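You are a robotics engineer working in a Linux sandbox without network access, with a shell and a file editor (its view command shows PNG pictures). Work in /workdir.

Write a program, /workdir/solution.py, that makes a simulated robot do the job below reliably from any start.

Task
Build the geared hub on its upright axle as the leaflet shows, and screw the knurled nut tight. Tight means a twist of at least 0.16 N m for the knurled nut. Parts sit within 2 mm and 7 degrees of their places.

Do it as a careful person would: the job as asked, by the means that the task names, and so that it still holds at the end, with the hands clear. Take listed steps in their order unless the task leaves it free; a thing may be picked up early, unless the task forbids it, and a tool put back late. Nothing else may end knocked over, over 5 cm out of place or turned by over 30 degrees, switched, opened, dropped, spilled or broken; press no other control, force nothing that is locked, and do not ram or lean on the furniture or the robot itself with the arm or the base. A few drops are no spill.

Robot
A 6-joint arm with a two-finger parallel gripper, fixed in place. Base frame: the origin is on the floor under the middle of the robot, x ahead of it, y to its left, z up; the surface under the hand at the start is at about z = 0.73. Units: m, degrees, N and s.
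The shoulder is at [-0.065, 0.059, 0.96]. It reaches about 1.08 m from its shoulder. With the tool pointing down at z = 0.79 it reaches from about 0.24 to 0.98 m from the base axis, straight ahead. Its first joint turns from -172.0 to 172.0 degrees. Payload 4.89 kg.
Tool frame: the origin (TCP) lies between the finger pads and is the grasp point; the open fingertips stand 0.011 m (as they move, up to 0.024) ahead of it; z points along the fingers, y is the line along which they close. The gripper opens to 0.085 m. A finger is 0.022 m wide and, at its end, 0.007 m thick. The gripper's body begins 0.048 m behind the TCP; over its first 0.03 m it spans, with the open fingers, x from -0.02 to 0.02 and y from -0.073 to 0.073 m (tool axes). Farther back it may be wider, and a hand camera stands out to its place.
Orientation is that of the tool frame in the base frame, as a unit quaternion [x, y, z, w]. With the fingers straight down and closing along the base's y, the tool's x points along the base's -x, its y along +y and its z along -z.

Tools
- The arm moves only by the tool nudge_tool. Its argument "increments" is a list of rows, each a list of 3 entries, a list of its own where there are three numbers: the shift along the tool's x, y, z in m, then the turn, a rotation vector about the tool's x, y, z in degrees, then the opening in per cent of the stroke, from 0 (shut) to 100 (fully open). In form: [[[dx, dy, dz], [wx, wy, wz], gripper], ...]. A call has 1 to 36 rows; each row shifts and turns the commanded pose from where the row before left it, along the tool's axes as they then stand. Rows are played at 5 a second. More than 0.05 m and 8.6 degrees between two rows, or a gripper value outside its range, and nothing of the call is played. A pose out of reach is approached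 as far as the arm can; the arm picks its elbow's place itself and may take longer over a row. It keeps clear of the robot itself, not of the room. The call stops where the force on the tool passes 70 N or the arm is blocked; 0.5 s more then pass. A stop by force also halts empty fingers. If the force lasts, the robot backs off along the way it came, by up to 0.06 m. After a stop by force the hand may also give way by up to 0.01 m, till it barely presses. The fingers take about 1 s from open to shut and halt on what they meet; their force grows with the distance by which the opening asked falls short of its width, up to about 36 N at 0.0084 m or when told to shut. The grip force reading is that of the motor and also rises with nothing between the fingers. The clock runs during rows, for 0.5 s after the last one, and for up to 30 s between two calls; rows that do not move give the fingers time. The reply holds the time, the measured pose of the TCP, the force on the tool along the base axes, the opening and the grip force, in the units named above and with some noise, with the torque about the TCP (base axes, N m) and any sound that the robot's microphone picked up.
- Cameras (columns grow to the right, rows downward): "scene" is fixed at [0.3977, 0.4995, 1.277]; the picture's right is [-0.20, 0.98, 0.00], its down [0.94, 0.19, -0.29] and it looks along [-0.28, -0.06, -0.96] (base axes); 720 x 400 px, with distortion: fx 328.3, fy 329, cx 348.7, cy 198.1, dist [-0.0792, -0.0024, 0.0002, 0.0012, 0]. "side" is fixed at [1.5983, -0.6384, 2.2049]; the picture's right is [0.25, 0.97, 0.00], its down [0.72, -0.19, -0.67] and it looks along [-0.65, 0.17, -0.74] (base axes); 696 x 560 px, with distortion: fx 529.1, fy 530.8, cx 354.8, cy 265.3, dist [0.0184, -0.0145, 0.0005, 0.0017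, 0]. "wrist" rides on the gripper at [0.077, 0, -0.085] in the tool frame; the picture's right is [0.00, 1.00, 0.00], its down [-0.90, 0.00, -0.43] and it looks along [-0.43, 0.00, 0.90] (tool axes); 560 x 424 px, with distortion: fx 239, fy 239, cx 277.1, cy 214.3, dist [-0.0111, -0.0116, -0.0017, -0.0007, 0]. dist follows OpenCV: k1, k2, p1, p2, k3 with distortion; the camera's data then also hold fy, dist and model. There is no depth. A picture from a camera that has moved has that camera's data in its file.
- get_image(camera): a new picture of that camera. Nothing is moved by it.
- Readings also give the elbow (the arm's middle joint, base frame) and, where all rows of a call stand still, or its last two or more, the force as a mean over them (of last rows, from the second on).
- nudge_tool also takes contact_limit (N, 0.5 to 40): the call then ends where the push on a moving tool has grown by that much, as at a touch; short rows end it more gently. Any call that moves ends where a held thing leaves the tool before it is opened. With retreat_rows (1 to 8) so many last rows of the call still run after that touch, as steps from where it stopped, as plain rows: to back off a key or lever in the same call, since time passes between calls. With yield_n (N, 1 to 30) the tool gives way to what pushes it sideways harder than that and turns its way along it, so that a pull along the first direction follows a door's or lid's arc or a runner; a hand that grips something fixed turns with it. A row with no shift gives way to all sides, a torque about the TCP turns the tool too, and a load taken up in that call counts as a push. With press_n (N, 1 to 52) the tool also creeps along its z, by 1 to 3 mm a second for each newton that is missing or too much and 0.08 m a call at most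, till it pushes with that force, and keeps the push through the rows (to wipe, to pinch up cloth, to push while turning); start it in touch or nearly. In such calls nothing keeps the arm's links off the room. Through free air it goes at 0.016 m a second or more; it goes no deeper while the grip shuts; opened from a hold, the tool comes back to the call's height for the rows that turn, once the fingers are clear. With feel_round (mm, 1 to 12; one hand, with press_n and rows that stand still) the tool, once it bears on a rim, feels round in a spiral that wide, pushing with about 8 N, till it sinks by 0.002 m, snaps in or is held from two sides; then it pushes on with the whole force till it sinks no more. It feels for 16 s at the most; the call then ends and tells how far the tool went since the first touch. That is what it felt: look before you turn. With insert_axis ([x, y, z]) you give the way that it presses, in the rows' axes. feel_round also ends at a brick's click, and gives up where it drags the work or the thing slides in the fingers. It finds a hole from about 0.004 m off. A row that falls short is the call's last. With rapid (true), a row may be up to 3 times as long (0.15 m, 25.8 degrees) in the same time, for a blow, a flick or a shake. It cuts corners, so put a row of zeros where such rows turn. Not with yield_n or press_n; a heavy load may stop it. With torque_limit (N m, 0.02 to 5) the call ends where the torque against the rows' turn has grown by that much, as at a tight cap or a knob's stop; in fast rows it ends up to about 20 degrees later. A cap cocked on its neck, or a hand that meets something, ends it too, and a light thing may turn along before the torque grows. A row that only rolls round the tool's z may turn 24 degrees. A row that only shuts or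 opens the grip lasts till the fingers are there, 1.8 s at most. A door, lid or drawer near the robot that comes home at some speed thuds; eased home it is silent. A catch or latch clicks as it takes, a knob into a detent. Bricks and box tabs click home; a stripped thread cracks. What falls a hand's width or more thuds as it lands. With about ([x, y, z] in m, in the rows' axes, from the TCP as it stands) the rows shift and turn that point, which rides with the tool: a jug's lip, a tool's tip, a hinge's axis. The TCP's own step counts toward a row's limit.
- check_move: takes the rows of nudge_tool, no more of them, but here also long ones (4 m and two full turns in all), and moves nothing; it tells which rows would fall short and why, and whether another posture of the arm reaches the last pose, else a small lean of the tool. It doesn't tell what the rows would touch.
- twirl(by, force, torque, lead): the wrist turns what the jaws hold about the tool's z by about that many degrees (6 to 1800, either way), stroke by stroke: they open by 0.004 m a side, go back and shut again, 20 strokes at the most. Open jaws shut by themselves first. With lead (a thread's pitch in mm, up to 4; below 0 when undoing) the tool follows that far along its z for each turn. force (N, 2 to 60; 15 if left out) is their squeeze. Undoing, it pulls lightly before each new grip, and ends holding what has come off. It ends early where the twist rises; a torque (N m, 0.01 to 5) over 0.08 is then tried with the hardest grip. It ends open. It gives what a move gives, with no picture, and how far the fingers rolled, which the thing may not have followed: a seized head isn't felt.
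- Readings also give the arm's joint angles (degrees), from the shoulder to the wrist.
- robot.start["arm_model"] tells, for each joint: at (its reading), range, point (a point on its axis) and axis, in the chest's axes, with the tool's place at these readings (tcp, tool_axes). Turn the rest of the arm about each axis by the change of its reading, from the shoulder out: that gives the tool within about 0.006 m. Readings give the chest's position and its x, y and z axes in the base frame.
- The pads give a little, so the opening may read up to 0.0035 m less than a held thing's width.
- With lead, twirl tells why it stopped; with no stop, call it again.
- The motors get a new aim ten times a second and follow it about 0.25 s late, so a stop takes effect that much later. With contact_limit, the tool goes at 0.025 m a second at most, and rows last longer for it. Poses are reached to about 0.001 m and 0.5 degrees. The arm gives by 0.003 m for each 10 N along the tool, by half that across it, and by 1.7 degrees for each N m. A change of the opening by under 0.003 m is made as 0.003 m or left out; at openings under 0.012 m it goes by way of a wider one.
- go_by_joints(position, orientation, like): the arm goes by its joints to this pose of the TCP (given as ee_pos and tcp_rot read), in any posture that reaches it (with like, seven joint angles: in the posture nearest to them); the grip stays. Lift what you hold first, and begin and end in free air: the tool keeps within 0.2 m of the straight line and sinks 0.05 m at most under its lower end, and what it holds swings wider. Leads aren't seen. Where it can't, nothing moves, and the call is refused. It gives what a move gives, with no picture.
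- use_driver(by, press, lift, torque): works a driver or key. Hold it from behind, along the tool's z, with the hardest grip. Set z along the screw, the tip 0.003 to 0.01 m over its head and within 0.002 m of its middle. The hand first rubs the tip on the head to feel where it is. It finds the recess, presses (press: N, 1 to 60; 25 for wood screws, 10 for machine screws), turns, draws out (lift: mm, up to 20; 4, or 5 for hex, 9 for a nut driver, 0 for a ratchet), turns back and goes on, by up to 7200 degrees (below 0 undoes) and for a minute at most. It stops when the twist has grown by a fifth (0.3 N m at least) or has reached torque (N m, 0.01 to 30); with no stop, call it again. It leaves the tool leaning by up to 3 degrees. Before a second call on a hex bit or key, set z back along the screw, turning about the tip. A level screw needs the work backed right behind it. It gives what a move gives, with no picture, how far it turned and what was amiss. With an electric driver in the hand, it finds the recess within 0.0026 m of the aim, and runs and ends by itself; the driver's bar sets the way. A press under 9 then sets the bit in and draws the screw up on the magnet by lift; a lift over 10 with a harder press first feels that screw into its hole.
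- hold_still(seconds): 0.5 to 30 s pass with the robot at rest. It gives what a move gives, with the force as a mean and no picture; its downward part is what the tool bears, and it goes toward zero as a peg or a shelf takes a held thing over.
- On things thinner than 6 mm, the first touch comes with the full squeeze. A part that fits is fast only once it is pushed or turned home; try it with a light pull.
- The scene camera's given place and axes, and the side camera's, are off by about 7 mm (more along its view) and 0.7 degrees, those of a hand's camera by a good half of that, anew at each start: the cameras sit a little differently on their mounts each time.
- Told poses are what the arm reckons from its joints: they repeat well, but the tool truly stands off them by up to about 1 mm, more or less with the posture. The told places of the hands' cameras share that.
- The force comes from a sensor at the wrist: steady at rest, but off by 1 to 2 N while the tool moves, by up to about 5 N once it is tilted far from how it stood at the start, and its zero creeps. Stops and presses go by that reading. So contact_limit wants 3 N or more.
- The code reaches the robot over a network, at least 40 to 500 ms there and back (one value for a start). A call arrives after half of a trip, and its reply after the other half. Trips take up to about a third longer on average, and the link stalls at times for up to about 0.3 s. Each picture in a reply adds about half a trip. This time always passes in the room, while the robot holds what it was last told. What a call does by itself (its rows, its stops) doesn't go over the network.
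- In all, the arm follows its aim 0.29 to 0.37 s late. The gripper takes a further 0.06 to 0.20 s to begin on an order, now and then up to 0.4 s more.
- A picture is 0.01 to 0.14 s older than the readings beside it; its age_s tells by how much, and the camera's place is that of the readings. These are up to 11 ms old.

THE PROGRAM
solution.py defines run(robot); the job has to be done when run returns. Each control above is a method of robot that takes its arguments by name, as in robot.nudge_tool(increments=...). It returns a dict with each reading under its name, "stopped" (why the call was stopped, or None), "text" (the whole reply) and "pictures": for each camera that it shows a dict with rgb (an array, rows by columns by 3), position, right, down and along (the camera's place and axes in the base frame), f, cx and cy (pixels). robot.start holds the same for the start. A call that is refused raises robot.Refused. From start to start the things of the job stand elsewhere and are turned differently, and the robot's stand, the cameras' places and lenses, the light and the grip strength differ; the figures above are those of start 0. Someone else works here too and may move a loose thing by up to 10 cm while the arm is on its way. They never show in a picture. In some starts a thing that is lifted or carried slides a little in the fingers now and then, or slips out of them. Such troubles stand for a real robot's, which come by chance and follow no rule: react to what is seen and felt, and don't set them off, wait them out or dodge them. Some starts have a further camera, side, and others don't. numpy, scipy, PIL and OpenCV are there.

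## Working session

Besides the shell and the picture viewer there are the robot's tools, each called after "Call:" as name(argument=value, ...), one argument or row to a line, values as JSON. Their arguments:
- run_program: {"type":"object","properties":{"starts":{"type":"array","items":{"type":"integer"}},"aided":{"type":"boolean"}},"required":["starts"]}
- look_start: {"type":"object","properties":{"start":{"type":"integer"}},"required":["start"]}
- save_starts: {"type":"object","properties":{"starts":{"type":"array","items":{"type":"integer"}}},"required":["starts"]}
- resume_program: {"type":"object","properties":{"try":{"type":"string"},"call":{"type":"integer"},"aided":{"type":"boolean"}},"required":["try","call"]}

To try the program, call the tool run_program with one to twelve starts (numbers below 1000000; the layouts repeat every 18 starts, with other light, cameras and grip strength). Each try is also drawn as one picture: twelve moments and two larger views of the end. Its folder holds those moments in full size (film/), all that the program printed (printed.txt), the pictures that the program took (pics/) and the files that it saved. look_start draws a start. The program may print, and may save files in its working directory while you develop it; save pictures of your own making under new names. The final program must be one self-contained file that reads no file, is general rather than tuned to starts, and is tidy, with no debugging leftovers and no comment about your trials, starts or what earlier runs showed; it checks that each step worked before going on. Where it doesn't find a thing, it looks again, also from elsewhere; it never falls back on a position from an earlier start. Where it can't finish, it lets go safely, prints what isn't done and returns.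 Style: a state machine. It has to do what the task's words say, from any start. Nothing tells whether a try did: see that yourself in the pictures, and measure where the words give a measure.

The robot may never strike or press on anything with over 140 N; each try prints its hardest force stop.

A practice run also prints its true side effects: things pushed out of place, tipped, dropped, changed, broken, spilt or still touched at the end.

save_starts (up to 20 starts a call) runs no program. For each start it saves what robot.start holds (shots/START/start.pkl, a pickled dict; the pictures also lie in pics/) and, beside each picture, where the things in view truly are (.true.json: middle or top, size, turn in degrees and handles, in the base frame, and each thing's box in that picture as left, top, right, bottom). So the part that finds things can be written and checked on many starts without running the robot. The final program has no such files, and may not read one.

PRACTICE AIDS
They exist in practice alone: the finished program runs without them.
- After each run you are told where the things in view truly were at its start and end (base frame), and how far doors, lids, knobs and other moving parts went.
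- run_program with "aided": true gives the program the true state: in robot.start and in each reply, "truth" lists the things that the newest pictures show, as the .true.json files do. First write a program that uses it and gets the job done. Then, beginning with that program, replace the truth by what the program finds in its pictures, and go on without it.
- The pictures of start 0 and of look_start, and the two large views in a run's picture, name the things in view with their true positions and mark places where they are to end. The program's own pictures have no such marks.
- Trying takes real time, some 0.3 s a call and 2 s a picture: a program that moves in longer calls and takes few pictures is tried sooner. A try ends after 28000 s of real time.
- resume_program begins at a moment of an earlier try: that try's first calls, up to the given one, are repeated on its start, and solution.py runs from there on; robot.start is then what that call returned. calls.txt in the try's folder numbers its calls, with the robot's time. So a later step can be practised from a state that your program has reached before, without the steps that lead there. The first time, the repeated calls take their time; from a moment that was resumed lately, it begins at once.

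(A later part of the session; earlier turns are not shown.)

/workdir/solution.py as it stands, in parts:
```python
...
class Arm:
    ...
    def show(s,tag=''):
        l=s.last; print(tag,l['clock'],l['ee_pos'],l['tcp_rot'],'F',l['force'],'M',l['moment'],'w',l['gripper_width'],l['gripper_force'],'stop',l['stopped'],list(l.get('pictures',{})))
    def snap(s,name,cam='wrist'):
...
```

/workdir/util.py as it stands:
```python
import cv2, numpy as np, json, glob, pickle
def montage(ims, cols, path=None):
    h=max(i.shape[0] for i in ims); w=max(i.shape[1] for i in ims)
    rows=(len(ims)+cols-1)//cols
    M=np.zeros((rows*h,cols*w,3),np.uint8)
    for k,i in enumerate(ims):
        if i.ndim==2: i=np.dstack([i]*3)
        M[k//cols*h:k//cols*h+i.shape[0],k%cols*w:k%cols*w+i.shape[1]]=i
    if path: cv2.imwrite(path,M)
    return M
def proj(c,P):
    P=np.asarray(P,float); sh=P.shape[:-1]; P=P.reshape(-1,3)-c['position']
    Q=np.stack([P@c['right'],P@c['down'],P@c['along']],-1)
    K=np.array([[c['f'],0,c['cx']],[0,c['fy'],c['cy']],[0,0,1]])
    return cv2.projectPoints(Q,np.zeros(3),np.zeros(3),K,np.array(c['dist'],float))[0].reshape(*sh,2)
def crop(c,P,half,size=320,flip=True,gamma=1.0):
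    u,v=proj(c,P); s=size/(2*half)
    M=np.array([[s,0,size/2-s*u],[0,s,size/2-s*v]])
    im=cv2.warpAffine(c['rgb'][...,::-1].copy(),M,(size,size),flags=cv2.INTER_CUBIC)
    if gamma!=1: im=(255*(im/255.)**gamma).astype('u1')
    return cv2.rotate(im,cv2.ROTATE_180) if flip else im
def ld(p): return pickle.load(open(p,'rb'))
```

```bash
cd /workdir; python3 - <<'E'
from util import *
from scipy.spatial.transform import Rotation as Rot
L=ld(sorted(glob.glob('runs/*/L.pkl'))[-1])
out=[]
for tag,cp,cR,p,R,j,F in L:
    e=(p-cp)*1e3; w=np.degrees(Rot.from_matrix(R@cR.T).as_rotvec())
    out.append('%-4s %4.1f %4.1f %4.1f|%4.1f %4.1f %4.1f'%(tag,*e,*w))
n=(len(out)+3)//4
for i in range(n): print('   '.join(out[i::n]))
E
```

```text
go   -0.4 -0.2  0.1| 0.2 -0.2  0.2   z.3  -0.1  0.9  0.3| 0.2 -0.3  0.0   z1   -0.3  0.6 -0.3| 0.2 -0.3  0.0   z2c  -0.4  0.2 -0.2| 0.2 -0.3  0.0
x.1  -0.5 -0.1  0.2| 0.2 -0.3  0.0   z.3  -0.1  0.6 -0.3| 0.2 -0.3  0.0   z1   -0.2  0.5 -0.2| 0.2 -0.3  0.0   z2c  -0.5 -0.1 -0.3| 0.2 -0.3  0.0
x.1  -0.5  0.0  0.1| 0.2 -0.3  0.0   z.3  -0.1  0.6 -0.0| 0.2 -0.3  0.0   z3    0.1 -0.4 -0.3| 0.2 -0.3  0.0   z2c  -0.4 -0.1 -0.0| 0.2 -0.3  0.0
x.1  -0.5  0.1  0.1| 0.2 -0.3  0.0   z.3  -0.1  0.6  0.3| 0.2 -0.3  0.0   z3   -0.4  0.5 -0.3| 0.2 -0.3  0.0   z2c  -0.3  0.1 -0.2| 0.2 -0.3  0.0
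x.1  -0.5  0.2  0.1| 0.2 -0.3  0.0   z.3  -0.2  0.7 -0.5| 0.2 -0.3  0.0   z3   -0.4  0.6 -0.5| 0.2 -0.3  0.0   z2c  -0.4  0.1 -0.0| 0.2 -0.3  0.0
x.1  -0.5  0.3  0.1| 0.2 -0.3  0.0   z.3  -0.3  0.7 -0.2| 0.2 -0.3  0.0   z3   -0.2  0.1 -0.4| 0.2 -0.3  0.0   y1pm -0.5 -0.2  0.1| 0.2 -0.3  0.0
x.1  -0.5  0.4  0.1| 0.2 -0.3  0.0   z.3  -0.3  0.7  0.1| 0.2 -0.3  0.0   z3   -0.2  0.0 -0.3| 0.2 -0.3  0.0   y1pm -0.5  0.1 -0.0| 0.2 -0.3  0.0
x.1  -0.5  0.5  0.1| 0.2 -0.3  0.0   z.3  -0.2  0.7  0.5| 0.2 -0.3  0.0   z3    0.0  0.0 -0.4| 0.2 -0.3  0.0   y1pm -0.3 -0.3 -0.0| 0.2 -0.3  0.0
x.1  -0.5  0.6  0.1| 0.2 -0.3  0.0   z.3  -0.1  0.6 -0.5| 0.2 -0.3  0.0   z3   -0.2  0.1 -0.3| 0.2 -0.3  0.0   y1pm -0.5  0.2 -0.0| 0.2 -0.3  0.0
x.1  -0.5  0.7  0.1| 0.2 -0.3  0.0   z.3  -0.1  0.5 -0.1| 0.2 -0.3  0.0   z3   -0.2  0.0 -0.5| 0.2 -0.3  0.0   y1pm -0.4 -0.2 -0.0| 0.2 -0.3  0.0
x.1  -0.5  0.8  0.1| 0.2 -0.3  0.0   z.3  -0.1  0.5  0.1| 0.2 -0.3  0.0   z3   -0.2 -0.1 -0.5| 0.2 -0.3  0.0   y1pm -0.5  0.2  0.1| 0.2 -0.3  0.0
x.1  -0.5  0.9  0.1| 0.2 -0.3  0.0   z.3  -0.3  0.7 -0.6| 0.2 -0.3  0.0   z3   -0.2  0.1 -0.3| 0.2 -0.3  0.0   y1pm -0.4 -0.2  0.1| 0.2 -0.3  0.0
x.1  -0.2 -0.2  0.0| 0.2 -0.3  0.0   z.3  -0.3  0.7 -0.2| 0.2 -0.3  0.0   z5pm -0.2  0.1 -0.1| 0.2 -0.3  0.0   y1pm -0.4  0.2  0.1| 0.2 -0.3  0.0
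x.1  -0.2 -0.1  0.0| 0.2 -0.3  0.0   z.3  -0.3  0.7  0.1| 0.2 -0.3  0.0   z5pm -0.3  0.0 -0.0| 0.2 -0.3  0.0   y1pm -0.4  0.1  0.2| 0.2 -0.3  0.0
x.1  -0.2  0.0  0.0| 0.2 -0.3  0.0   z1   -0.2  0.6 -0.0| 0.2 -0.3  0.0   z5pm -0.2  0.1 -0.2| 0.2 -0.3  0.0   y1pm -0.6  0.1  0.4| 0.2 -0.3  0.0
x.1  -0.2  0.1  0.1| 0.2 -0.3  0.0   z1   -0.2  0.5  0.1| 0.2 -0.3  0.0   z5pm -0.5  0.0  0.1| 0.2 -0.3  0.0   rz2  -0.6  0.1  0.3| 0.2 -0.3 -0.1
x.1  -0.2  0.2  0.1| 0.2 -0.3  0.0   z1   -0.3  0.6 -0.0| 0.2 -0.3  0.0   z5pm -0.5  0.1 -0.1| 0.2 -0.3  0.0   rz2  -0.6  0.1  0.4| 0.2 -0.3  0.2
x.1  -0.2  0.3  0.0| 0.2 -0.3  0.0   z1   -0.1  0.8 -0.0| 0.2 -0.3  0.0   z5pm -0.5 -0.2 -0.3| 0.2 -0.3  0.0   rz2  -0.6  0.1  0.4| 0.1 -0.3  0.1
x.1  -0.2  0.4  0.1| 0.2 -0.3  0.0   z1   -0.1  0.5 -0.0| 0.2 -0.3  0.0   z5pm -0.7 -0.2 -0.1| 0.2 -0.3  0.0   rz2  -0.6  0.1  0.4| 0.1 -0.3  0.1
x.1  -0.2  0.5  0.1| 0.2 -0.3  0.0   z1    0.0  0.5 -0.1| 0.2 -0.3  0.0   z5pm -0.7 -0.2 -0.6| 0.2 -0.3  0.0   rz2  -0.6  0.1  0.4| 0.1 -0.3  0.0
x.1  -0.2  0.6  0.1| 0.2 -0.3  0.0   z1   -0.2  0.6 -0.0| 0.2 -0.3  0.0   z5pm -0.1  0.1 -0.1| 0.2 -0.3  0.0   rz2  -0.6  0.1  0.4| 0.1 -0.3 -0.0
z.3  -0.2  0.6  0.3| 0.2 -0.3  0.0   z1   -0.2  0.4 -0.2| 0.2 -0.3  0.0   z5pm -0.3 -0.1 -0.6| 0.2 -0.3  0.0   rz2  -0.6  0.2  0.4| 0.1 -0.3  0.0
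z.3   0.0  0.6 -0.5| 0.2 -0.3  0.0   z1   -0.2  0.5 -0.2| 0.2 -0.3  0.0   z2c  -0.3  0.0 -0.8| 0.2 -0.3  0.0   rz2  -0.6  0.2  0.4| 0.1 -0.3 -0.0
z.3   0.0  0.6 -0.1| 0.2 -0.3  0.0   z1   -0.3  0.5 -0.2| 0.2 -0.3  0.0   z2c  -0.3 -0.1 -0.1| 0.2 -0.3  0.0   rz2  -0.6  0.2  0.4| 0.1 -0.3  0.0
z.3   0.0  0.6  0.2| 0.2 -0.3  0.0   z1   -0.2  0.5 -0.3| 0.2 -0.3  0.0   z2c  -0.3  0.1 -0.1| 0.2 -0.3  0.0   rz2  -0.6  0.2  0.4| 0.1 -0.3 -0.1
z.3  -0.1  0.8 -0.3| 0.2 -0.3  0.0   z1   -0.3  0.7 -0.3| 0.2 -0.3  0.0   z2c  -0.4  0.0 -0.2| 0.2 -0.3  0.0
z.3  -0.1  0.8 -0.0| 0.2 -0.3  0.0   z1   -0.3  0.6 -0.3| 0.2 -0.3  0.0   z2c  -0.2 -0.1 -0.1| 0.2 -0.3  0.0
```

```bash
cd /workdir; python3 - <<'E'
from util import *
c=ld('runs/007_start7/cal9.pkl'); d=ld('runs/007_start7/cal6.pkl'); e=ld('runs/007_start7/cal0.pkl')
montage([crop(c,[.255,.66,.80],125,750,gamma=.7),crop(e,[.255,.66,.76],95,750,gamma=.7)],2,'t.png')
E
```

```text
(no output)
```

View /workdir/t.png

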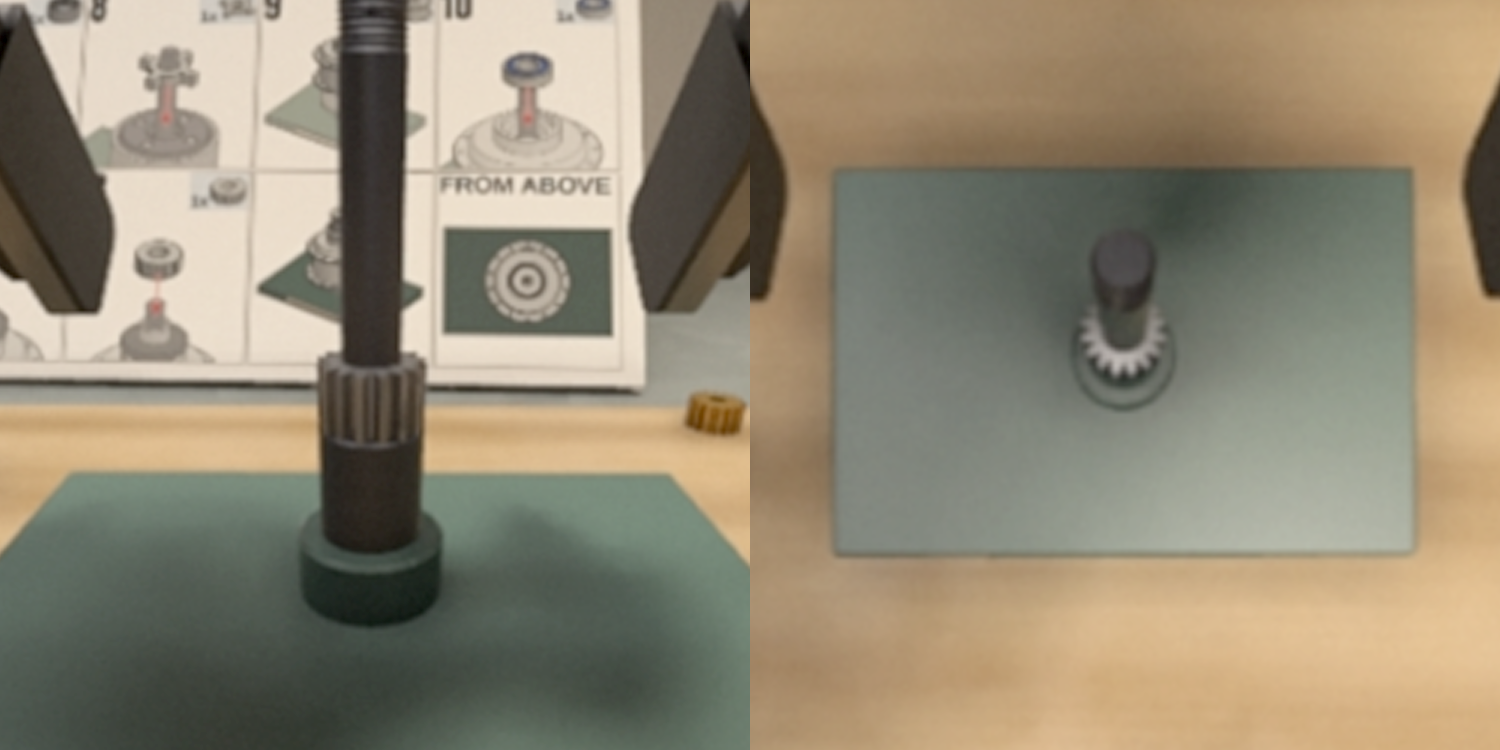

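```bash
cd /workdir; cat > vis0.py <<'E'
import numpy as np, cv2
from scipy.spatial.transform import Rotation as Rot
def rotvec(w): return Rot.from_rotvec(w).as_matrix()
class View:
    def __init__(s,pic,mount=np.zeros(6)):
        s.pic=pic
        u,_,vt=np.linalg.svd(np.column_stack([pic['right'],pic['down'],pic['along']])); s.R0=u@vt
        s.p0=np.array(pic['position'],float); s.set_mount(mount)
        s.f=np.array([pic['f'],pic.get('fy',pic['f'])]); s.c=np.array([pic['cx'],pic['cy']]); s.dist=np.array(pic.get('dist',np.zeros(5)),float)
        rgb=pic['rgb'].astype('f4'); r,g,b=rgb[...,0],rgb[...,1],rgb[...,2]
        s.img=np.dstack([(r+g+b)/3,(r-b),(r+b)/2-g])
    def set_mount(s,m):
        s.p=s.p0+s.R0@m[:3]; s.R=s.R0@rotvec(m[3:])
    def project(s,P):
        Q=(P-s.p)@s.R; z=np.maximum(Q[...,2],1e-3); x=Q[...,0]/z; y=Q[...,1]/z
        k1,k2,p1,p2,k3=s.dist; r2=np.minimum(x*x+y*y,2.5); k=1+r2*(k1+r2*(k2+r2*k3))
        return np.stack([x*k+2*p1*x*y+p2*(r2+2*x*x),y*k+p1*(r2+2*y*y)+2*p2*x*y],-1)*s.f+s.c
    def ray(s,uv):
        K=np.array([[s.f[0],0,s.c[0]],[0,s.f[1],s.c[1]],[0,0,1]]); uv=np.asarray(uv,float)
        xy=cv2.undistortPoints(uv.reshape(-1,1,2),K,s.dist).reshape(-1,2)
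        d=np.c_[xy,np.ones(len(xy))]@s.R.T; return (d/np.linalg.norm(d,axis=1,keepdims=True)).reshape(*uv.shape[:-1],3)
    def sample(s,uv,img=None):
        img=s.img if img is None else img
        m=uv.reshape(-1,uv.shape[-2],2).astype('f4')
        o=cv2.remap(img,m[...,0],m[...,1],cv2.INTER_CUBIC,borderMode=cv2.BORDER_REPLICATE)
        return o.reshape(uv.shape[:-1]+img.shape[2:])
    def line(s,P,T):
        uv=s.project(P); t=s.project(P+1e-4*T)-uv; t/=np.linalg.norm(t,axis=-1,keepdims=True)+1e-12
        return uv,np.stack([t[...,1],-t[...,0]],-1)
def search(view,uv,n,reach,img=None):
    off=np.arange(-reach-1,reach+1.01,0.5); t=np.stack([-n[:,1],n[:,0]],-1)
    base=uv[:,None]+off[None,:,None]*n[:,None]
    prof=sum(view.sample(base+k*t[:,None],img) for k in(-1,0,1))/3
    if prof.ndim==2: prof=prof[...,None]
    g=np.linalg.norm(prof[:,2:]-prof[:,:-2],axis=-1); off=off[1:-1]
    peak=(g[:,1:-1]>=g[:,:-2])&(g[:,1:-1]>g[:,2:])
    sc=np.where(peak,g[:,1:-1]*np.exp(-0.5*(off[1:-1]/reach)**2),0); k=sc.argmax(1)+1; i=np.arange(len(k))
    a,b,c=g[i,k-1],g[i,k],g[i,k+1]
    d=off[k]+0.25*(a-c)/np.minimum(a-2*b+c,-1e-6)
    h,w=view.img.shape[:2]
    ok=(sc.max(1)>0)&(uv[:,0]>4)&(uv[:,0]<w-5)&(uv[:,1]>4)&(uv[:,1]<h-5)
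    return d,np.where(ok,b,0)
E
cat > cal0.py <<'E'
from util import *; from vis0 import *
import sys
from scipy.optimize import least_squares
np.set_printoptions(precision=2,suppress=True,linewidth=200)
V=[View(ld(f'runs/007_start7/cal{k}.pkl')) for k in range(10)]
def model(x,v):
    v.set_mount(x[:6]); o=np.array([x[6],x[7],0]); Rz=rotvec([0,0,x[8]]); zt=x[9]; L,W=x[10],x[11]
    cam=Rz.T@(v.p-o); P=[];T=[];I=[]
    for k,(n,t,d,h) in enumerate((([1,0,0],[0,1,0],L,W),([-1,0,0],[0,1,0],L,W),([0,1,0],[1,0,0],W,L),([0,-1,0],[1,0,0],W,L))):
        n=np.array(n,float);t=np.array(t,float)
        s=np.linspace(-.9,.9,30)[:,None]*h
        P.append(n*d+s*t+[0,0,zt]);T.append(np.tile(t,(30,1)));I+= [k if cam@n<d else -1]*30
    c=cam[:2]-x[13:15];D=np.linalg.norm(c)
    for sg in(-1,1):
        r=x[12];a=np.arctan2(c[1],c[0])+sg*np.arccos(min(r/D,1))
        z=np.linspace(.80,.838,20);P.append(np.c_[np.full(20,x[13]+r*np.cos(a)),np.full(20,x[14]+r*np.sin(a)),z]);T.append(np.tile([0,0,1.],(20,1)));I+=[4+(sg>0) if D>0.04 else -1]*20
    P=np.vstack(P)@Rz.T+o;T=np.vstack(T)@Rz.T
    return *v.line(P,T),np.array(I)
x=np.r_[np.zeros(6),.255,.66,0,.752,.075,.05,.005,0,0]
sig=np.r_[[.004]*3,[.008]*3,.01,.01,.01,.01,.001,.001,.001,1e-6,1e-6];x0=x.copy()
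for reach in(12,8,4,2,2):
    M=[]
    for v in V:
        uv,n,I=model(x,v);d,g=search(v,uv,n,reach);ok=(g>6)&(I>=0)&(uv[:,1]<255+200*(abs(uv[:,0]-280)<70));M.append((uv+d[:,None]*n,n,ok,I))
    def res(y): return np.concatenate([((model(y,v)[0]-q)*n).sum(1)[ok] for v,(q,n,ok,I) in zip(V,M)]+[(y-x0)/sig*.3])
    x=least_squares(res,x,x_scale=sig,loss='cauchy',f_scale=reach/6).x
    print(reach,x[:3]*1e3,np.degrees(x[3:6]),x[6:8]*1e3,np.degrees(x[8]),x[9:]*1e3,np.median(abs(res(x))))
for v,(q,n,ok,I) in zip(V,M):
    r=((model(x,v)[0]-q)*n).sum(1); R=Rot.from_quat(v.pic['tcp_rot']).as_matrix()
    print(np.array([np.median(r[ok&(I==k)]) if (ok&(I==k)).sum()>3 else np.nan for k in range(6)]),1e3*(v.p0-v.pic['ee_pos']-R@[.077,0,-.0843]))
np.save('cal7.npy',x)
ims=[]
for k in (9,8):
    v=V[k];v.set_mount(x[:6]); o=np.array([x[6],x[7],0]); e=(v.p-o)*[1,1,0];e/=np.linalg.norm(e);t=np.cross([0,0,1],e)
    u,z=np.meshgrid(np.arange(-.02,.02,1/8000),np.arange(.865,.745,-1/8000))
    im=v.sample(v.project(o+u[...,None]*t+z[...,None]*[0,0,1.]),v.pic['rgb'][...,::-1].copy()); im=(255*(im/255)**.6).astype('u1')
    for zz in range(745,866,5): y=(865-zz)*8; cv2.line(im,(0,y),(60,y),(0,0,255),1); cv2.putText(im,str(zz),(0,y-2),0,.4,(0,0,255),1)
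    for uu in range(-20,21,5): cv2.line(im,((uu+20)*8,940),((uu+20)*8,960),(0,0,255),1)
    ims.append(im)
montage(ims,2,'t.png')
E
python3 cal0.py
```

```text
12 [ 0.23 -2.21  3.74] [0.34 0.22 0.07] [253.84 659.75] -0.07309474396259096 [755.32  74.37  49.72   4.67   0.    -0.  ] 0.19621165505246624
8 [ 0.24 -2.38  3.68] [0.32 0.22 0.08] [253.81 659.72] -0.11096841249392769 [755.1   74.44  49.81   4.67   0.    -0.  ] 0.17912572632271234
4 [ 0.2  -2.16  3.65] [0.34 0.22 0.07] [253.86 659.76] -0.11602194251582347 [755.18  74.52  49.86   4.65   0.    -0.  ] 0.16867882416418747
2 [ 0.17 -1.82  3.53] [0.39 0.22 0.06] [253.88 659.79] -0.09907091544961877 [755.41  74.55  49.85   4.65   0.    -0.  ] 0.15035413789688062
2 [ 0.17 -1.86  3.5 ] [0.38 0.22 0.06] [253.89 659.79] -0.1006578587247579 [755.38  74.57  49.86   4.65   0.    -0.  ] 0.14394541111181153
[-0.16 -0.37 -0.17  0.09   nan   nan] [-0.88  0.13 -0.08]
[ 0.33 -0.11 -0.09 -0.03   nan   nan] [-0.6  -0.09 -0.52]
[-0.07  0.38 -0.14 -0.09   nan   nan] [-1.24  0.03 -0.42]
[  nan  0.01  0.06 -0.03 -0.15 -0.16] [-1.37 -0.22 -0.23]
[-0.05 -0.3    nan -0.18  0.16 -0.17] [-1.12 -0.1  -0.43]
[-0.01 -0.05  0.07   nan -0.11 -0.22] [-0.98  0.34 -0.11]
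[-0.09 -0.04  0.12   nan -0.03 -0.03] [-0.8   0.24 -0.08]
[ 0.07  0.11 -0.04   nan  0.18  0.1 ] [-1.07  0.56 -0.12]
[-0.21  0.3   0.37   nan -0.02  0.16] [-1.17 -0.11 -0.19]
[ 0.04  0.03 -0.21   nan -0.11  0.16] [-1.2  -0.17  0.11]
```

View /workdir/t.png

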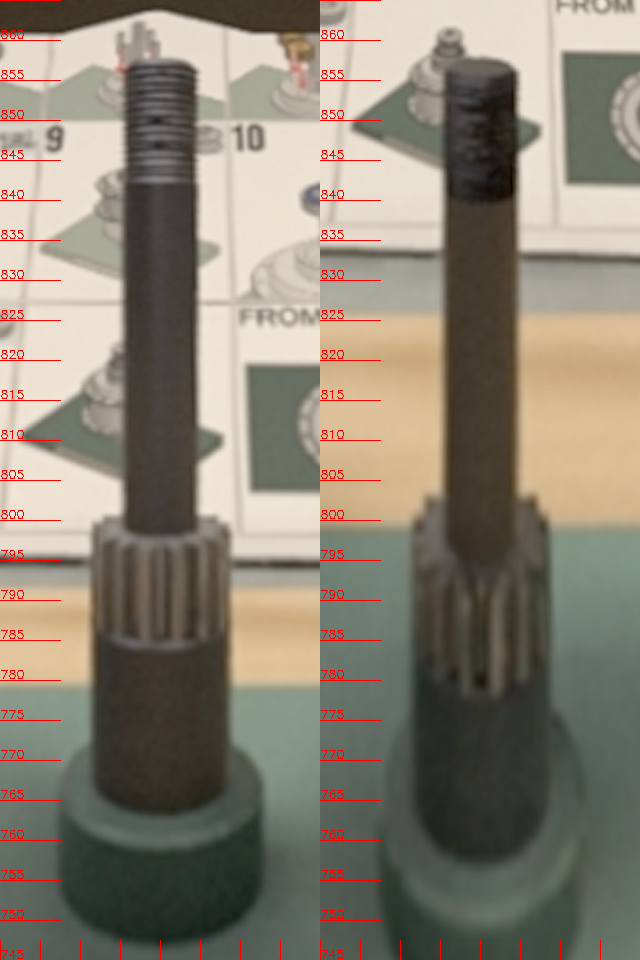

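```bash
cd /workdir; cat > lib1.py <<'E'
import numpy as np, cv2, pickle
from scipy.spatial.transform import Rotation as Rot
np.set_printoptions(precision=1,suppress=True,linewidth=200)
UP=np.array([0,0,1.])
def down(yaw, tilt=0.0):
    return (Rot.from_euler('z',yaw,degrees=True)*Rot.from_euler('y',-tilt,degrees=True)*Rot.from_quat([0,1,0,0])).as_matrix()
def tip(w): return float(np.interp(w,[0,.0148,.0258,.0388,.0513,.068,.085],[.0241,.0241,.0237,.0226,.0206,.0169,.0107]))
def pct(w): return float(np.clip(w/0.00085,0,100))
class Arm:
    def __init__(s, robot):
        s.r=robot; s.last=robot.start; s.g=pct(s.last['gripper_width']) if s.last['gripper_force']<5 else 0.; s.n=0
    @property
    def p(s): return np.array(s.last['ee_pos'],float)
    @property
    def R(s): return Rot.from_quat(s.last['tcp_rot']).as_matrix()
    def rows(s,p,R,g,step=0.045,astep=8.0):
        p0,R0=s.p,s.R
        rv=Rot.from_matrix(R0.T@R).as_rotvec()
        n=int(max(1,np.ceil(np.linalg.norm(p-p0)/step),np.ceil(np.degrees(np.linalg.norm(rv))/astep)))
        out=[];Rc=R0
        for k in range(n):
            out.append([list(map(float,Rc.T@(p-p0)/n)),list(map(float,np.degrees(rv)/n)),float(g)])
            Rc=Rc@Rot.from_rotvec(rv/n).as_matrix()
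        return out
    def call(s,rows,**kw):
        s.last=s.r.nudge_tool(increments=rows,**kw); s.g=rows[-1][2]; s.n+=1; return s.last
    def go(s,p,R=None,g=None,step=0.045,**kw):
        p=np.array(p,float); R=s.R if R is None else R; g=s.g if g is None else g
        rows=s.rows(p,R,g,step)
        while rows:
            s.call(rows[:36],**kw); rows=rows[36:]
            if s.last['stopped']: break
        return s.last
    def by(s,d,step=0.045,still=0,**kw):
        d=np.array(d,float); n=int(max(1,np.ceil(np.linalg.norm(d)/step-1e-9)))
        return s.call([[list(map(float,s.R.T@d/n)),[0,0,0],s.g]]*n+[[[0,0,0],[0,0,0],s.g]]*still,**kw)
    def turn(s,deg,about=None,step=8,**kw):
        n=int(np.ceil(abs(deg)/step)); w=s.R.T@UP*deg/n
        if about is not None: kw['about']=list(map(float,about))
        return s.call([[[0,0,0],list(map(float,w)),s.g]]*n,**kw)
    def fine(s,p,R):
        s.go(p+UP*.006,R); s.go(p+UP*.004,R); s.go(p+UP*.002,R); s.go(p,R)
    def grip(s,g): return s.call([[[0,0,0],[0,0,0],float(g)]]*2)
    def show(s,tag='',ref=(0,0,0)):
        l=s.last; x=l['text'].split('\n'); extra=[t for t in x if not any(t.startswith(k) for k in('clock','ee_pos','tcp_rot','force','mean force','moment','gripper_','joint','elbow','chest'))]
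        print(s.n,tag,(s.p-ref)*1e3,'F',l.get('mean force',l['force']),'M',l['moment'],'w %.1f'%(l['gripper_width']*1e3),l['gripper_force'],' '.join(extra).replace('the force on the tool changed by as much as was asked; the commanded pose now lies on the row\'s line, as far along as the tool got','TOUCH'))
    def snap(s,name,cam='wrist'):
        r=s.r.get_image(camera=cam); pic=r['pictures'][cam]; s.n+=1
        pic=dict(pic); pic['ee_pos']=s.last['ee_pos']; pic['tcp_rot']=s.last['tcp_rot']; pic['truth']=r.get('truth'); pic['w']=s.last['gripper_width']
        pickle.dump(pic,open(name+'.pkl','wb')); s.truth=r.get('truth'); return pic
    def tr(s,name):
        print('   truth',[(t['centre'],t['yaw'],t['tilt']) for t in (s.truth or []) if t['name']==name])
    def travel(s,p,R,g=None,z=0.93):
        s.go([s.p[0],s.p[1],max(z,s.p[2])]); s.go([p[0],p[1],z],R,g); s.go(p,R)
    def pick(s,c,dia,yaw,tilt,off,centre=True):
        """c: part point; off: where that point lies in the tool frame"""
        c=np.array(c,float)
        if centre:
            R=down(yaw-90); p=c-R@[0,0,tip(dia)-0.002]
            s.travel(p+UP*.04,R,pct(dia+.012)); s.go(p,R,step=.01); s.grip(0); s.show('centre',p); c[:2]+=(R[:,1]*((s.p-p)@R[:,1]))[:2]; s.grip(pct(dia+.012)); s.by(UP*.04)
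        R=down(yaw,tilt); p=c-R@off
        if centre: s.go(p+UP*.04,R)
        else: s.travel(p+UP*.04,R,pct(dia+.012))
        s.fine(p,R); s.grip(0); s.show('grip',p)
        o=s.R.T@(c-s.p); o[1]=0; ax=s.R.T@UP
        s.by(UP*.03,step=.01); return o,ax
AX=np.array([0.255,0.66,0])
E
cat lib1.py > solution.py; cat >> solution.py <<'E'
def run(robot):
    a=Arm(robot)
    # where the axle stands by feel
    for yaw in (0,90):
        R=down(yaw); a.travel(AX+[0,0,.865],R,30); a.grip(0); a.by([0,0,0],still=2); a.show('axle',AX); a.grip(30)
    o,ax=a.pick([0.125,0.545,0.7535],.030,90,-25,[-.004,0,tip(.03)-.0035])
    R=down(90,-25); p=AX+[0,0,.868]-R@o
    a.travel(p+UP*.01,R); a.fine(p,R); a.show('over',p); a.snap('rb_over'); a.tr('red bearing')
    p=AX+[0,0,.806]-R@o
    a.go(p+UP*.002,R,step=.005,contact_limit=4); a.go(p,R); a.show('sun',AX-R@o); a.snap('rb_sun'); a.tr('red bearing')
    for i in range(14):
        a.by(-UP*.003,step=.001,still=2,contact_limit=8); a.show('in',AX-R@o)
        if a.last['stopped']: break
    a.snap('rb_in'); a.tr('red bearing')
E
```

```text
(no output)
```

Call:
run_program(
  starts=[7],
  aided=true,
)

```text
start 7: the program ran to its end; ended at 84 s after 52 calls; force stops 0; side effects: gear low bearing is still touched; picture: runs/009_start7/film.png
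truly, at the start (base frame, m): red bearing middle [0.125, 0.545, 0.753], turned 0.0 degrees; planet cage middle [0.032, 0.581, 0.749], turned 136.0 degrees; planet gear middle [0.342, 0.503, 0.747], turned -17.0 degrees; planet gear middle [0.371, 0.774, 0.747], turned 17.0 degrees; planet gear middle [0.396, 0.731, 0.747], turned 127.0 degrees; planet gear middle [0.583, 0.554, 0.747], turned -68.0 degrees; cage plate middle [0.125, 0.635, 0.753], turned 0.0 degrees; gear ring middle [0.27, 0.511, 0.754], turned -151.0 degrees; cross clutch middle [0.125, 0.73, 0.753], turned 0.0 degrees; hub shell middle [-0.084, 0.645, 0.769], turned 146.0 degrees; blue bearing middle [0.432, 0.622, 0.746], turned -87.0 degrees; dust cover middle [0.455, 0.69, 0.753], turned 0.0 degrees; axle sleeve middle [0.61, 0.712, 0.746], turned -69.0 degrees; knurled nut middle [0.459, 0.495, 0.747], turned -6.0 degrees; hub axle middle [0.255, 0.66, 0.799], turned 0.0 degrees; hub gear parts board middle [0.255, 0.64, 0.741], turned 0.0 degrees
truly, at the end (base frame, m): red bearing middle [0.255, 0.66, 0.772], turned -1.0 degrees; planet cage middle [0.032, 0.581, 0.749], turned 136.0 degrees; planet pin middle [0.38, 0.535, 0.754], turned 0.0 degrees; planet gear middle [0.342, 0.503, 0.747], turned -17.0 degrees; planet pin middle [0.43, 0.535, 0.754], turned 0.0 degrees; planet gear middle [0.396, 0.731, 0.747], turned 127.0 degrees; cage plate middle [0.125, 0.635, 0.753], turned 0.0 degrees; gear ring middle [0.27, 0.511, 0.754], turned -151.0 degrees; cross clutch middle [0.125, 0.73, 0.753], turned 0.0 degrees; hub shell middle [-0.084, 0.645, 0.769], turned 146.0 degrees; blue bearing middle [0.432, 0.622, 0.746], turned -87.0 degrees; dust cover middle [0.455, 0.69, 0.753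], turned 0.0 degrees; knurled nut middle [0.459, 0.495, 0.747], turned -6.0 degrees; hub axle middle [0.255, 0.66, 0.799], turned 0.0 degrees; hub gear parts board middle [0.255, 0.64, 0.741], turned 0.0 degrees; tensioner parts board middle [0.255, 0.725, 0.547], turned 0.0 degrees
5 axle [  0.1  -0.3 864.6] F [-0.11, -1.01, 0.28] M [0.05, 0.0, 0.03] w 9.5 35.4 
11 axle [  0.   -0.1 865.4] F [0.18, 0.09, 0.55] M [-0.01, 0.0, 0.04] w 9.5 35.4 
17 centre [-0.2  0.2  0.5] F [0.12, -0.22, 0.61] M [0.03, 0.01, 0.01] w 30.0 35.5 
25 grip [ 0.2 -0.3  0.3] F [-1.17, -0.5, 0.86] M [0.1, -0.18, 0.07] w 30.0 35.8 
33 over [-0.1 -0.2 -0.2] F [-1.2, 0.0, 0.2] M [0.01, -0.16, 0.07] w 30.0 35.6 
   truth [([0.255, 0.66, 0.868], -1.0, 0)]
36 sun [  0.2   0.  805.7] F [-1.7, 0.1, 0.1] M [-0.03, -0.23, 0.09] w 30.0 36.0 
   truth [([0.255, 0.66, 0.806], -1.0, 0)]
38 in [  0.3   0.  802.4] F [-1.52, -0.19, 0.36] M [0.01, -0.19, 0.08] w 30.0 35.2 
39 in [  0.3   0.1 799.5] F [-1.27, -0.47, 0.36] M [0.09, -0.14, 0.06] w 30.0 35.7 
40 in [ -0.1  -0.2 796.8] F [-1.56, -0.62, 0.24] M [0.09, -0.19, 0.08] w 30.0 35.4 
41 in [  0.   -0.4 793.6] F [-1.79, 0.0, 0.04] M [0.01, -0.22, 0.1] w 30.0 35.9 
42 in [  0.   -0.1 791.1] F [-1.97, -0.28, -0.12] M [0.01, -0.25, 0.1] w 30.0 36.0 
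43 in [  0.   -0.3 790.4] F [-2.08, -1.32, 4.69] M [0.0, -0.21, 0.08] w 30.0 35.9 
44 in [  0.   -0.2 790.3] F [-2.68, -3.02, 12.05] M [-0.08, -0.16, 0.07] w 30.0 36.3 
45 in [  0.2   0.  789.5] F [-2.68, -3.58, 17.09] M [-0.15, -0.18, 0.07] w 30.0 35.9 
46 in [  0.1   0.1 787.1] F [-1.18, -3.6, 17.99] M [-0.16, -0.25, 0.09] w 30.0 35.7 
47 in [  0.2   0.2 784. ] F [-0.67, -2.55, 17.04] M [-0.17, -0.2, 0.06] w 30.0 36.3 
48 in [  0.    0.1 780.8] F [-0.78, -1.85, 17.01] M [-0.2, -0.17, 0.06] w 30.0 35.9 
49 in [  0.2   0.1 777.9] F [-0.94, -0.52, 17.11] M [-0.14, -0.12, 0.05] w 30.0 36.0 
50 in [  0.2   0.  775. ] F [-1.48, -1.09, 17.57] M [-0.02, -0.18, 0.08] w 30.0 35.9 
51 in [  0.3  -0.1 771.8] F [-1.41, -0.61, 17.5] M [-0.09, -0.17, 0.06] w 30.0 35.9 
   truth [([0.255, 0.66, 0.772], -1.0, 0)]
```

```bash
cd /workdir; cat lib1.py > solution.py; cat >> solution.py <<'E'
def run(robot):
    a=Arm(robot); a.n=52
    for i in range(4):
        a.by(-UP*.001,step=.001,still=2); a.show('seat',AX)
    a.by(UP*.009,step=.002,still=2); a.show('relax',AX)
    a.grip(pct(.04)); a.show('open'); a.snap('rb_open'); a.tr('red bearing')
    a.by(UP*.11); a.snap('rb_done')
    # cage: holes at yaw 136 mod 90
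    o,ax=a.pick([0.032,0.581,0.752],.044,136,-25,[-.003,0,tip(.044)-.0035])
    a.snap('cage_held'); a.tr('planet cage')
    R=down(90,-25); p=AX+[0,0,.873]-R@o
    a.travel(p+UP*.01,R); a.fine(p,R); a.show('over',p); a.snap('cage_over'); a.tr('planet cage')
    p=AX+[0,0,.812]-R@o
    a.go(p+UP*.002,R,step=.005,contact_limit=4); a.go(p,R); a.show('sun',AX-R@o); a.snap('cage_sun'); a.tr('planet cage')
    for i in range(14):
        a.by(-UP*.003,step=.001,still=2,contact_limit=8); a.show('in',AX-R@o)
        if a.last['force'][2]>25: break
    a.snap('cage_in'); a.tr('planet cage')
E
```

```text
(no output)
```

Call:
resume_program(
  try="009_start7",
  call=52,
  aided=true,
)

```text
start 7: the program ran to its end; ended at 162 s after 50 calls; force stops 0; side effects: gear cage is still touched; picture: runs/010_start7/film.png
truly, at the start (base frame, m): red bearing middle [0.125, 0.545, 0.753], turned 0.0 degrees; planet cage middle [0.032, 0.581, 0.749], turned 136.0 degrees; planet gear middle [0.342, 0.503, 0.747], turned -17.0 degrees; planet gear middle [0.371, 0.774, 0.747], turned 17.0 degrees; planet gear middle [0.396, 0.731, 0.747], turned 127.0 degrees; planet gear middle [0.583, 0.554, 0.747], turned -68.0 degrees; cage plate middle [0.125, 0.635, 0.753], turned 0.0 degrees; gear ring middle [0.27, 0.511, 0.754], turned -151.0 degrees; cross clutch middle [0.125, 0.73, 0.753], turned 0.0 degrees; hub shell middle [-0.084, 0.645, 0.769], turned 146.0 degrees; blue bearing middle [0.432, 0.622, 0.746], turned -87.0 degrees; dust cover middle [0.455, 0.69, 0.753], turned 0.0 degrees; axle sleeve middle [0.61, 0.712, 0.746], turned -69.0 degrees; knurled nut middle [0.459, 0.495, 0.747], turned -6.0 degrees; hub axle middle [0.255, 0.66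, 0.799], turned 0.0 degrees; hub gear parts board middle [0.255, 0.64, 0.741], turned 0.0 degrees
truly, at the end (base frame, m): red bearing middle [0.255, 0.66, 0.772], turned 0.0 degrees; planet cage middle [0.256, 0.66, 0.782], turned 90.0 degrees; planet pin middle [0.38, 0.535, 0.754], turned 0.0 degrees; planet gear middle [0.342, 0.503, 0.747], turned -17.0 degrees; planet pin middle [0.43, 0.535, 0.754], turned 0.0 degrees; planet gear middle [0.396, 0.731, 0.747], turned 127.0 degrees; cage plate middle [0.125, 0.635, 0.753], turned 0.0 degrees; gear ring middle [0.27, 0.511, 0.754], turned -151.0 degrees; cross clutch middle [0.125, 0.73, 0.753], turned 0.0 degrees; hub shell middle [-0.084, 0.645, 0.769], turned 146.0 degrees; blue bearing middle [0.432, 0.622, 0.746], turned -87.0 degrees; dust cover middle [0.455, 0.69, 0.753], turned 0.0 degrees; knurled nut middle [0.459, 0.495, 0.747], turned -6.0 degrees; hub axle middle [0.255, 0.66, 0.799], turned 0.0 degrees; hub gear parts board middle [0.255, 0.64, 0.741], turned 0.0 degrees; tensioner parts board middle [0.255, 0.725, 0.547], turned 0.0 degrees
53 seat [  0.3   4.4 791.3] F [-1.38, -0.59, 18.11] M [-0.06, -0.15, 0.07] w 30.0 36.1 
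54 seat [  0.2   4.5 791.1] F [-1.66, -1.25, 20.67] M [-0.09, -0.15, 0.07] w 30.0 35.9 
55 seat [  0.1   4.5 788.5] F [-1.41, -0.85, 19.34] M [-0.04, -0.12, 0.06] w 30.0 35.8 
56 seat [  0.1   4.5 788.4] F [-1.06, -0.67, 18.76] M [-0.05, -0.17, 0.05] w 30.0 36.2 
57 relax [  0.1   4.4 788.4] F [0.95, 5.39, -1.92] M [0.08, -0.2, 0.06] w 30.0 35.9 
58 open [255.1 664.4 788.4] F [-0.97, -0.14, 0.53] M [0.06, -0.13, 0.04] w 40.7 0.1 
   truth [([0.255, 0.66, 0.772], -1.0, 0)]
66 centre [-0.1 -0.1  0.2] F [0.11, -0.1, 0.21] M [0.01, 0.03, 0.02] w 44.5 35.7 
74 grip [0.2 0.4 0.8] F [-0.76, -1.25, 1.43] M [0.0, -0.09, 0.09] w 44.5 35.4 
   truth [([0.033, 0.581, 0.778], 136.0, 0)]
83 over [-0.5  0.4 -0.2] F [-1.6, -0.1, -1.6] M [0.01, -0.21, 0.09] w 44.5 35.3 
   truth [([0.255, 0.66, 0.87], 90.0, 0)]
86 sun [  0.8  -0.6 812.3] F [-1.5, -0.5, -1.7] M [0.04, -0.19, 0.09] w 44.5 35.8 
   truth [([0.256, 0.659, 0.809], 90.0, 0)]
88 in [  0.8  -0.8 809.2] F [-1.43, -0.24, -1.29] M [0.02, -0.19, 0.09] w 44.5 35.5 
89 in [  0.4  -0.4 806.5] F [-1.47, 0.2, -1.1] M [-0.02, -0.19, 0.07] w 44.5 35.3 
90 in [  0.4  -0.5 803.6] F [-1.58, -0.17, -1.21] M [0.06, -0.21, 0.09] w 44.5 35.5 
91 in [  0.5  -0.6 800.5] F [-1.11, -0.18, -0.97] M [0.06, -0.15, 0.05] w 44.5 35.1 
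92 in [  0.6  -0.6 797.9] F [-1.35, -0.46, -1.14] M [0.08, -0.15, 0.06] w 44.5 35.5 
93 in [  0.4  -0.3 794.6] F [-2.81, 1.1, -0.86] M [0.1, -0.18, 0.08] w 44.5 35.4 
94 in [  0.5  -0.2 791.9] F [-1.88, 0.65, -1.32] M [-0.03, -0.19, 0.09] w 44.5 35.5 
95 in [  0.2  -0.2 788.7] F [-1.83, -0.06, -1.79] M [0.02, -0.21, 0.1] w 44.5 35.3 
96 in [  0.1  -0.2 786.1] F [-1.79, -0.06, -1.21] M [0.04, -0.21, 0.09] w 44.5 35.5 
97 in [  0.   -0.3 785. ] F [-2.64, -1.56, 4.74] M [0.01, -0.3, 0.09] w 44.5 35.1 
98 in [  0.1  -0.3 785. ] F [-3.99, -0.57, 11.2] M [0.03, -0.31, 0.13] w 44.5 35.3 
99 in [  0.1  -0.3 785. ] F [-4.35, -1.96, 16.29] M [-0.07, -0.23, 0.07] w 44.5 35.6 
100 in [  0.1  -0.2 784.8] F [-4.92, -3.55, 23.33] M [-0.15, -0.14, 0.12] w 44.5 34.9 
101 in [  0.2   0.2 784.8] F [-5.51, -5.43, 30.73] M [0.06, -0.22, 0.07] w 44.5 35.3 stopped in row 5: TOUCH
   truth [([0.256, 0.66, 0.782], 90.0, 0)]
```

```bash
cd /workdir; python3 - <<'E'
from util import *
ims=[]
for r,n,z in (('009','rb_over',.868),('009','rb_sun',.806),('009','rb_in',.772),('010','cage_over',.87),('010','cage_sun',.81),('010','cage_in',.785)):
    c=ld(f'runs/{r}_start7/{n}.pkl'); ims.append(crop(c,[.255,.66,z],110,440,gamma=.7))
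montage(ims,3,'t.png')
E
cat lib1.py > solution.py; cat >> solution.py <<'E'
def run(robot):
    a=Arm(robot); a.n=102
    a.by(UP*.0095,step=.002,still=2); a.show('relax',AX)
    a.grip(pct(.054)); a.show('open'); a.by(UP*.09); a.snap('cage_done'); a.tr('planet cage')
    for k,(px,yaw) in enumerate(((.38,90),(.43,0),(.48,180),(.53,-90))):
        o,ax=a.pick([px,.535,.762],.005,90 if yaw>0 else 0,0,[-.005,0,.0241-.005])
        R=down(yaw); hole=AX+R[:,0]*.015
        p=hole+[0,0,.789+.020+.003]-R@o
        a.travel(p+UP*.07,R); a.go(p+UP*.01,R,step=.01,contact_limit=5); a.fine(p,R); a.show('over',p); a.snap('pin%d_over'%k); a.tr('planet pin')
        for i in range(10):
            a.by(-UP*.002,step=.001,still=2,contact_limit=8); a.show('in',hole-R@o+UP*.02)
            if a.last['force'][2]>14: break
        a.snap('pin%d_in'%k); a.tr('planet pin')
        a.by(UP*.004,step=.002); a.grip(pct(.012)); a.by(UP*.08,step=.02); a.snap('pin%d_done'%k); a.tr('planet pin'); a.tr('planet cage')
        if k==1: break
E
```

```text
(no output)
```

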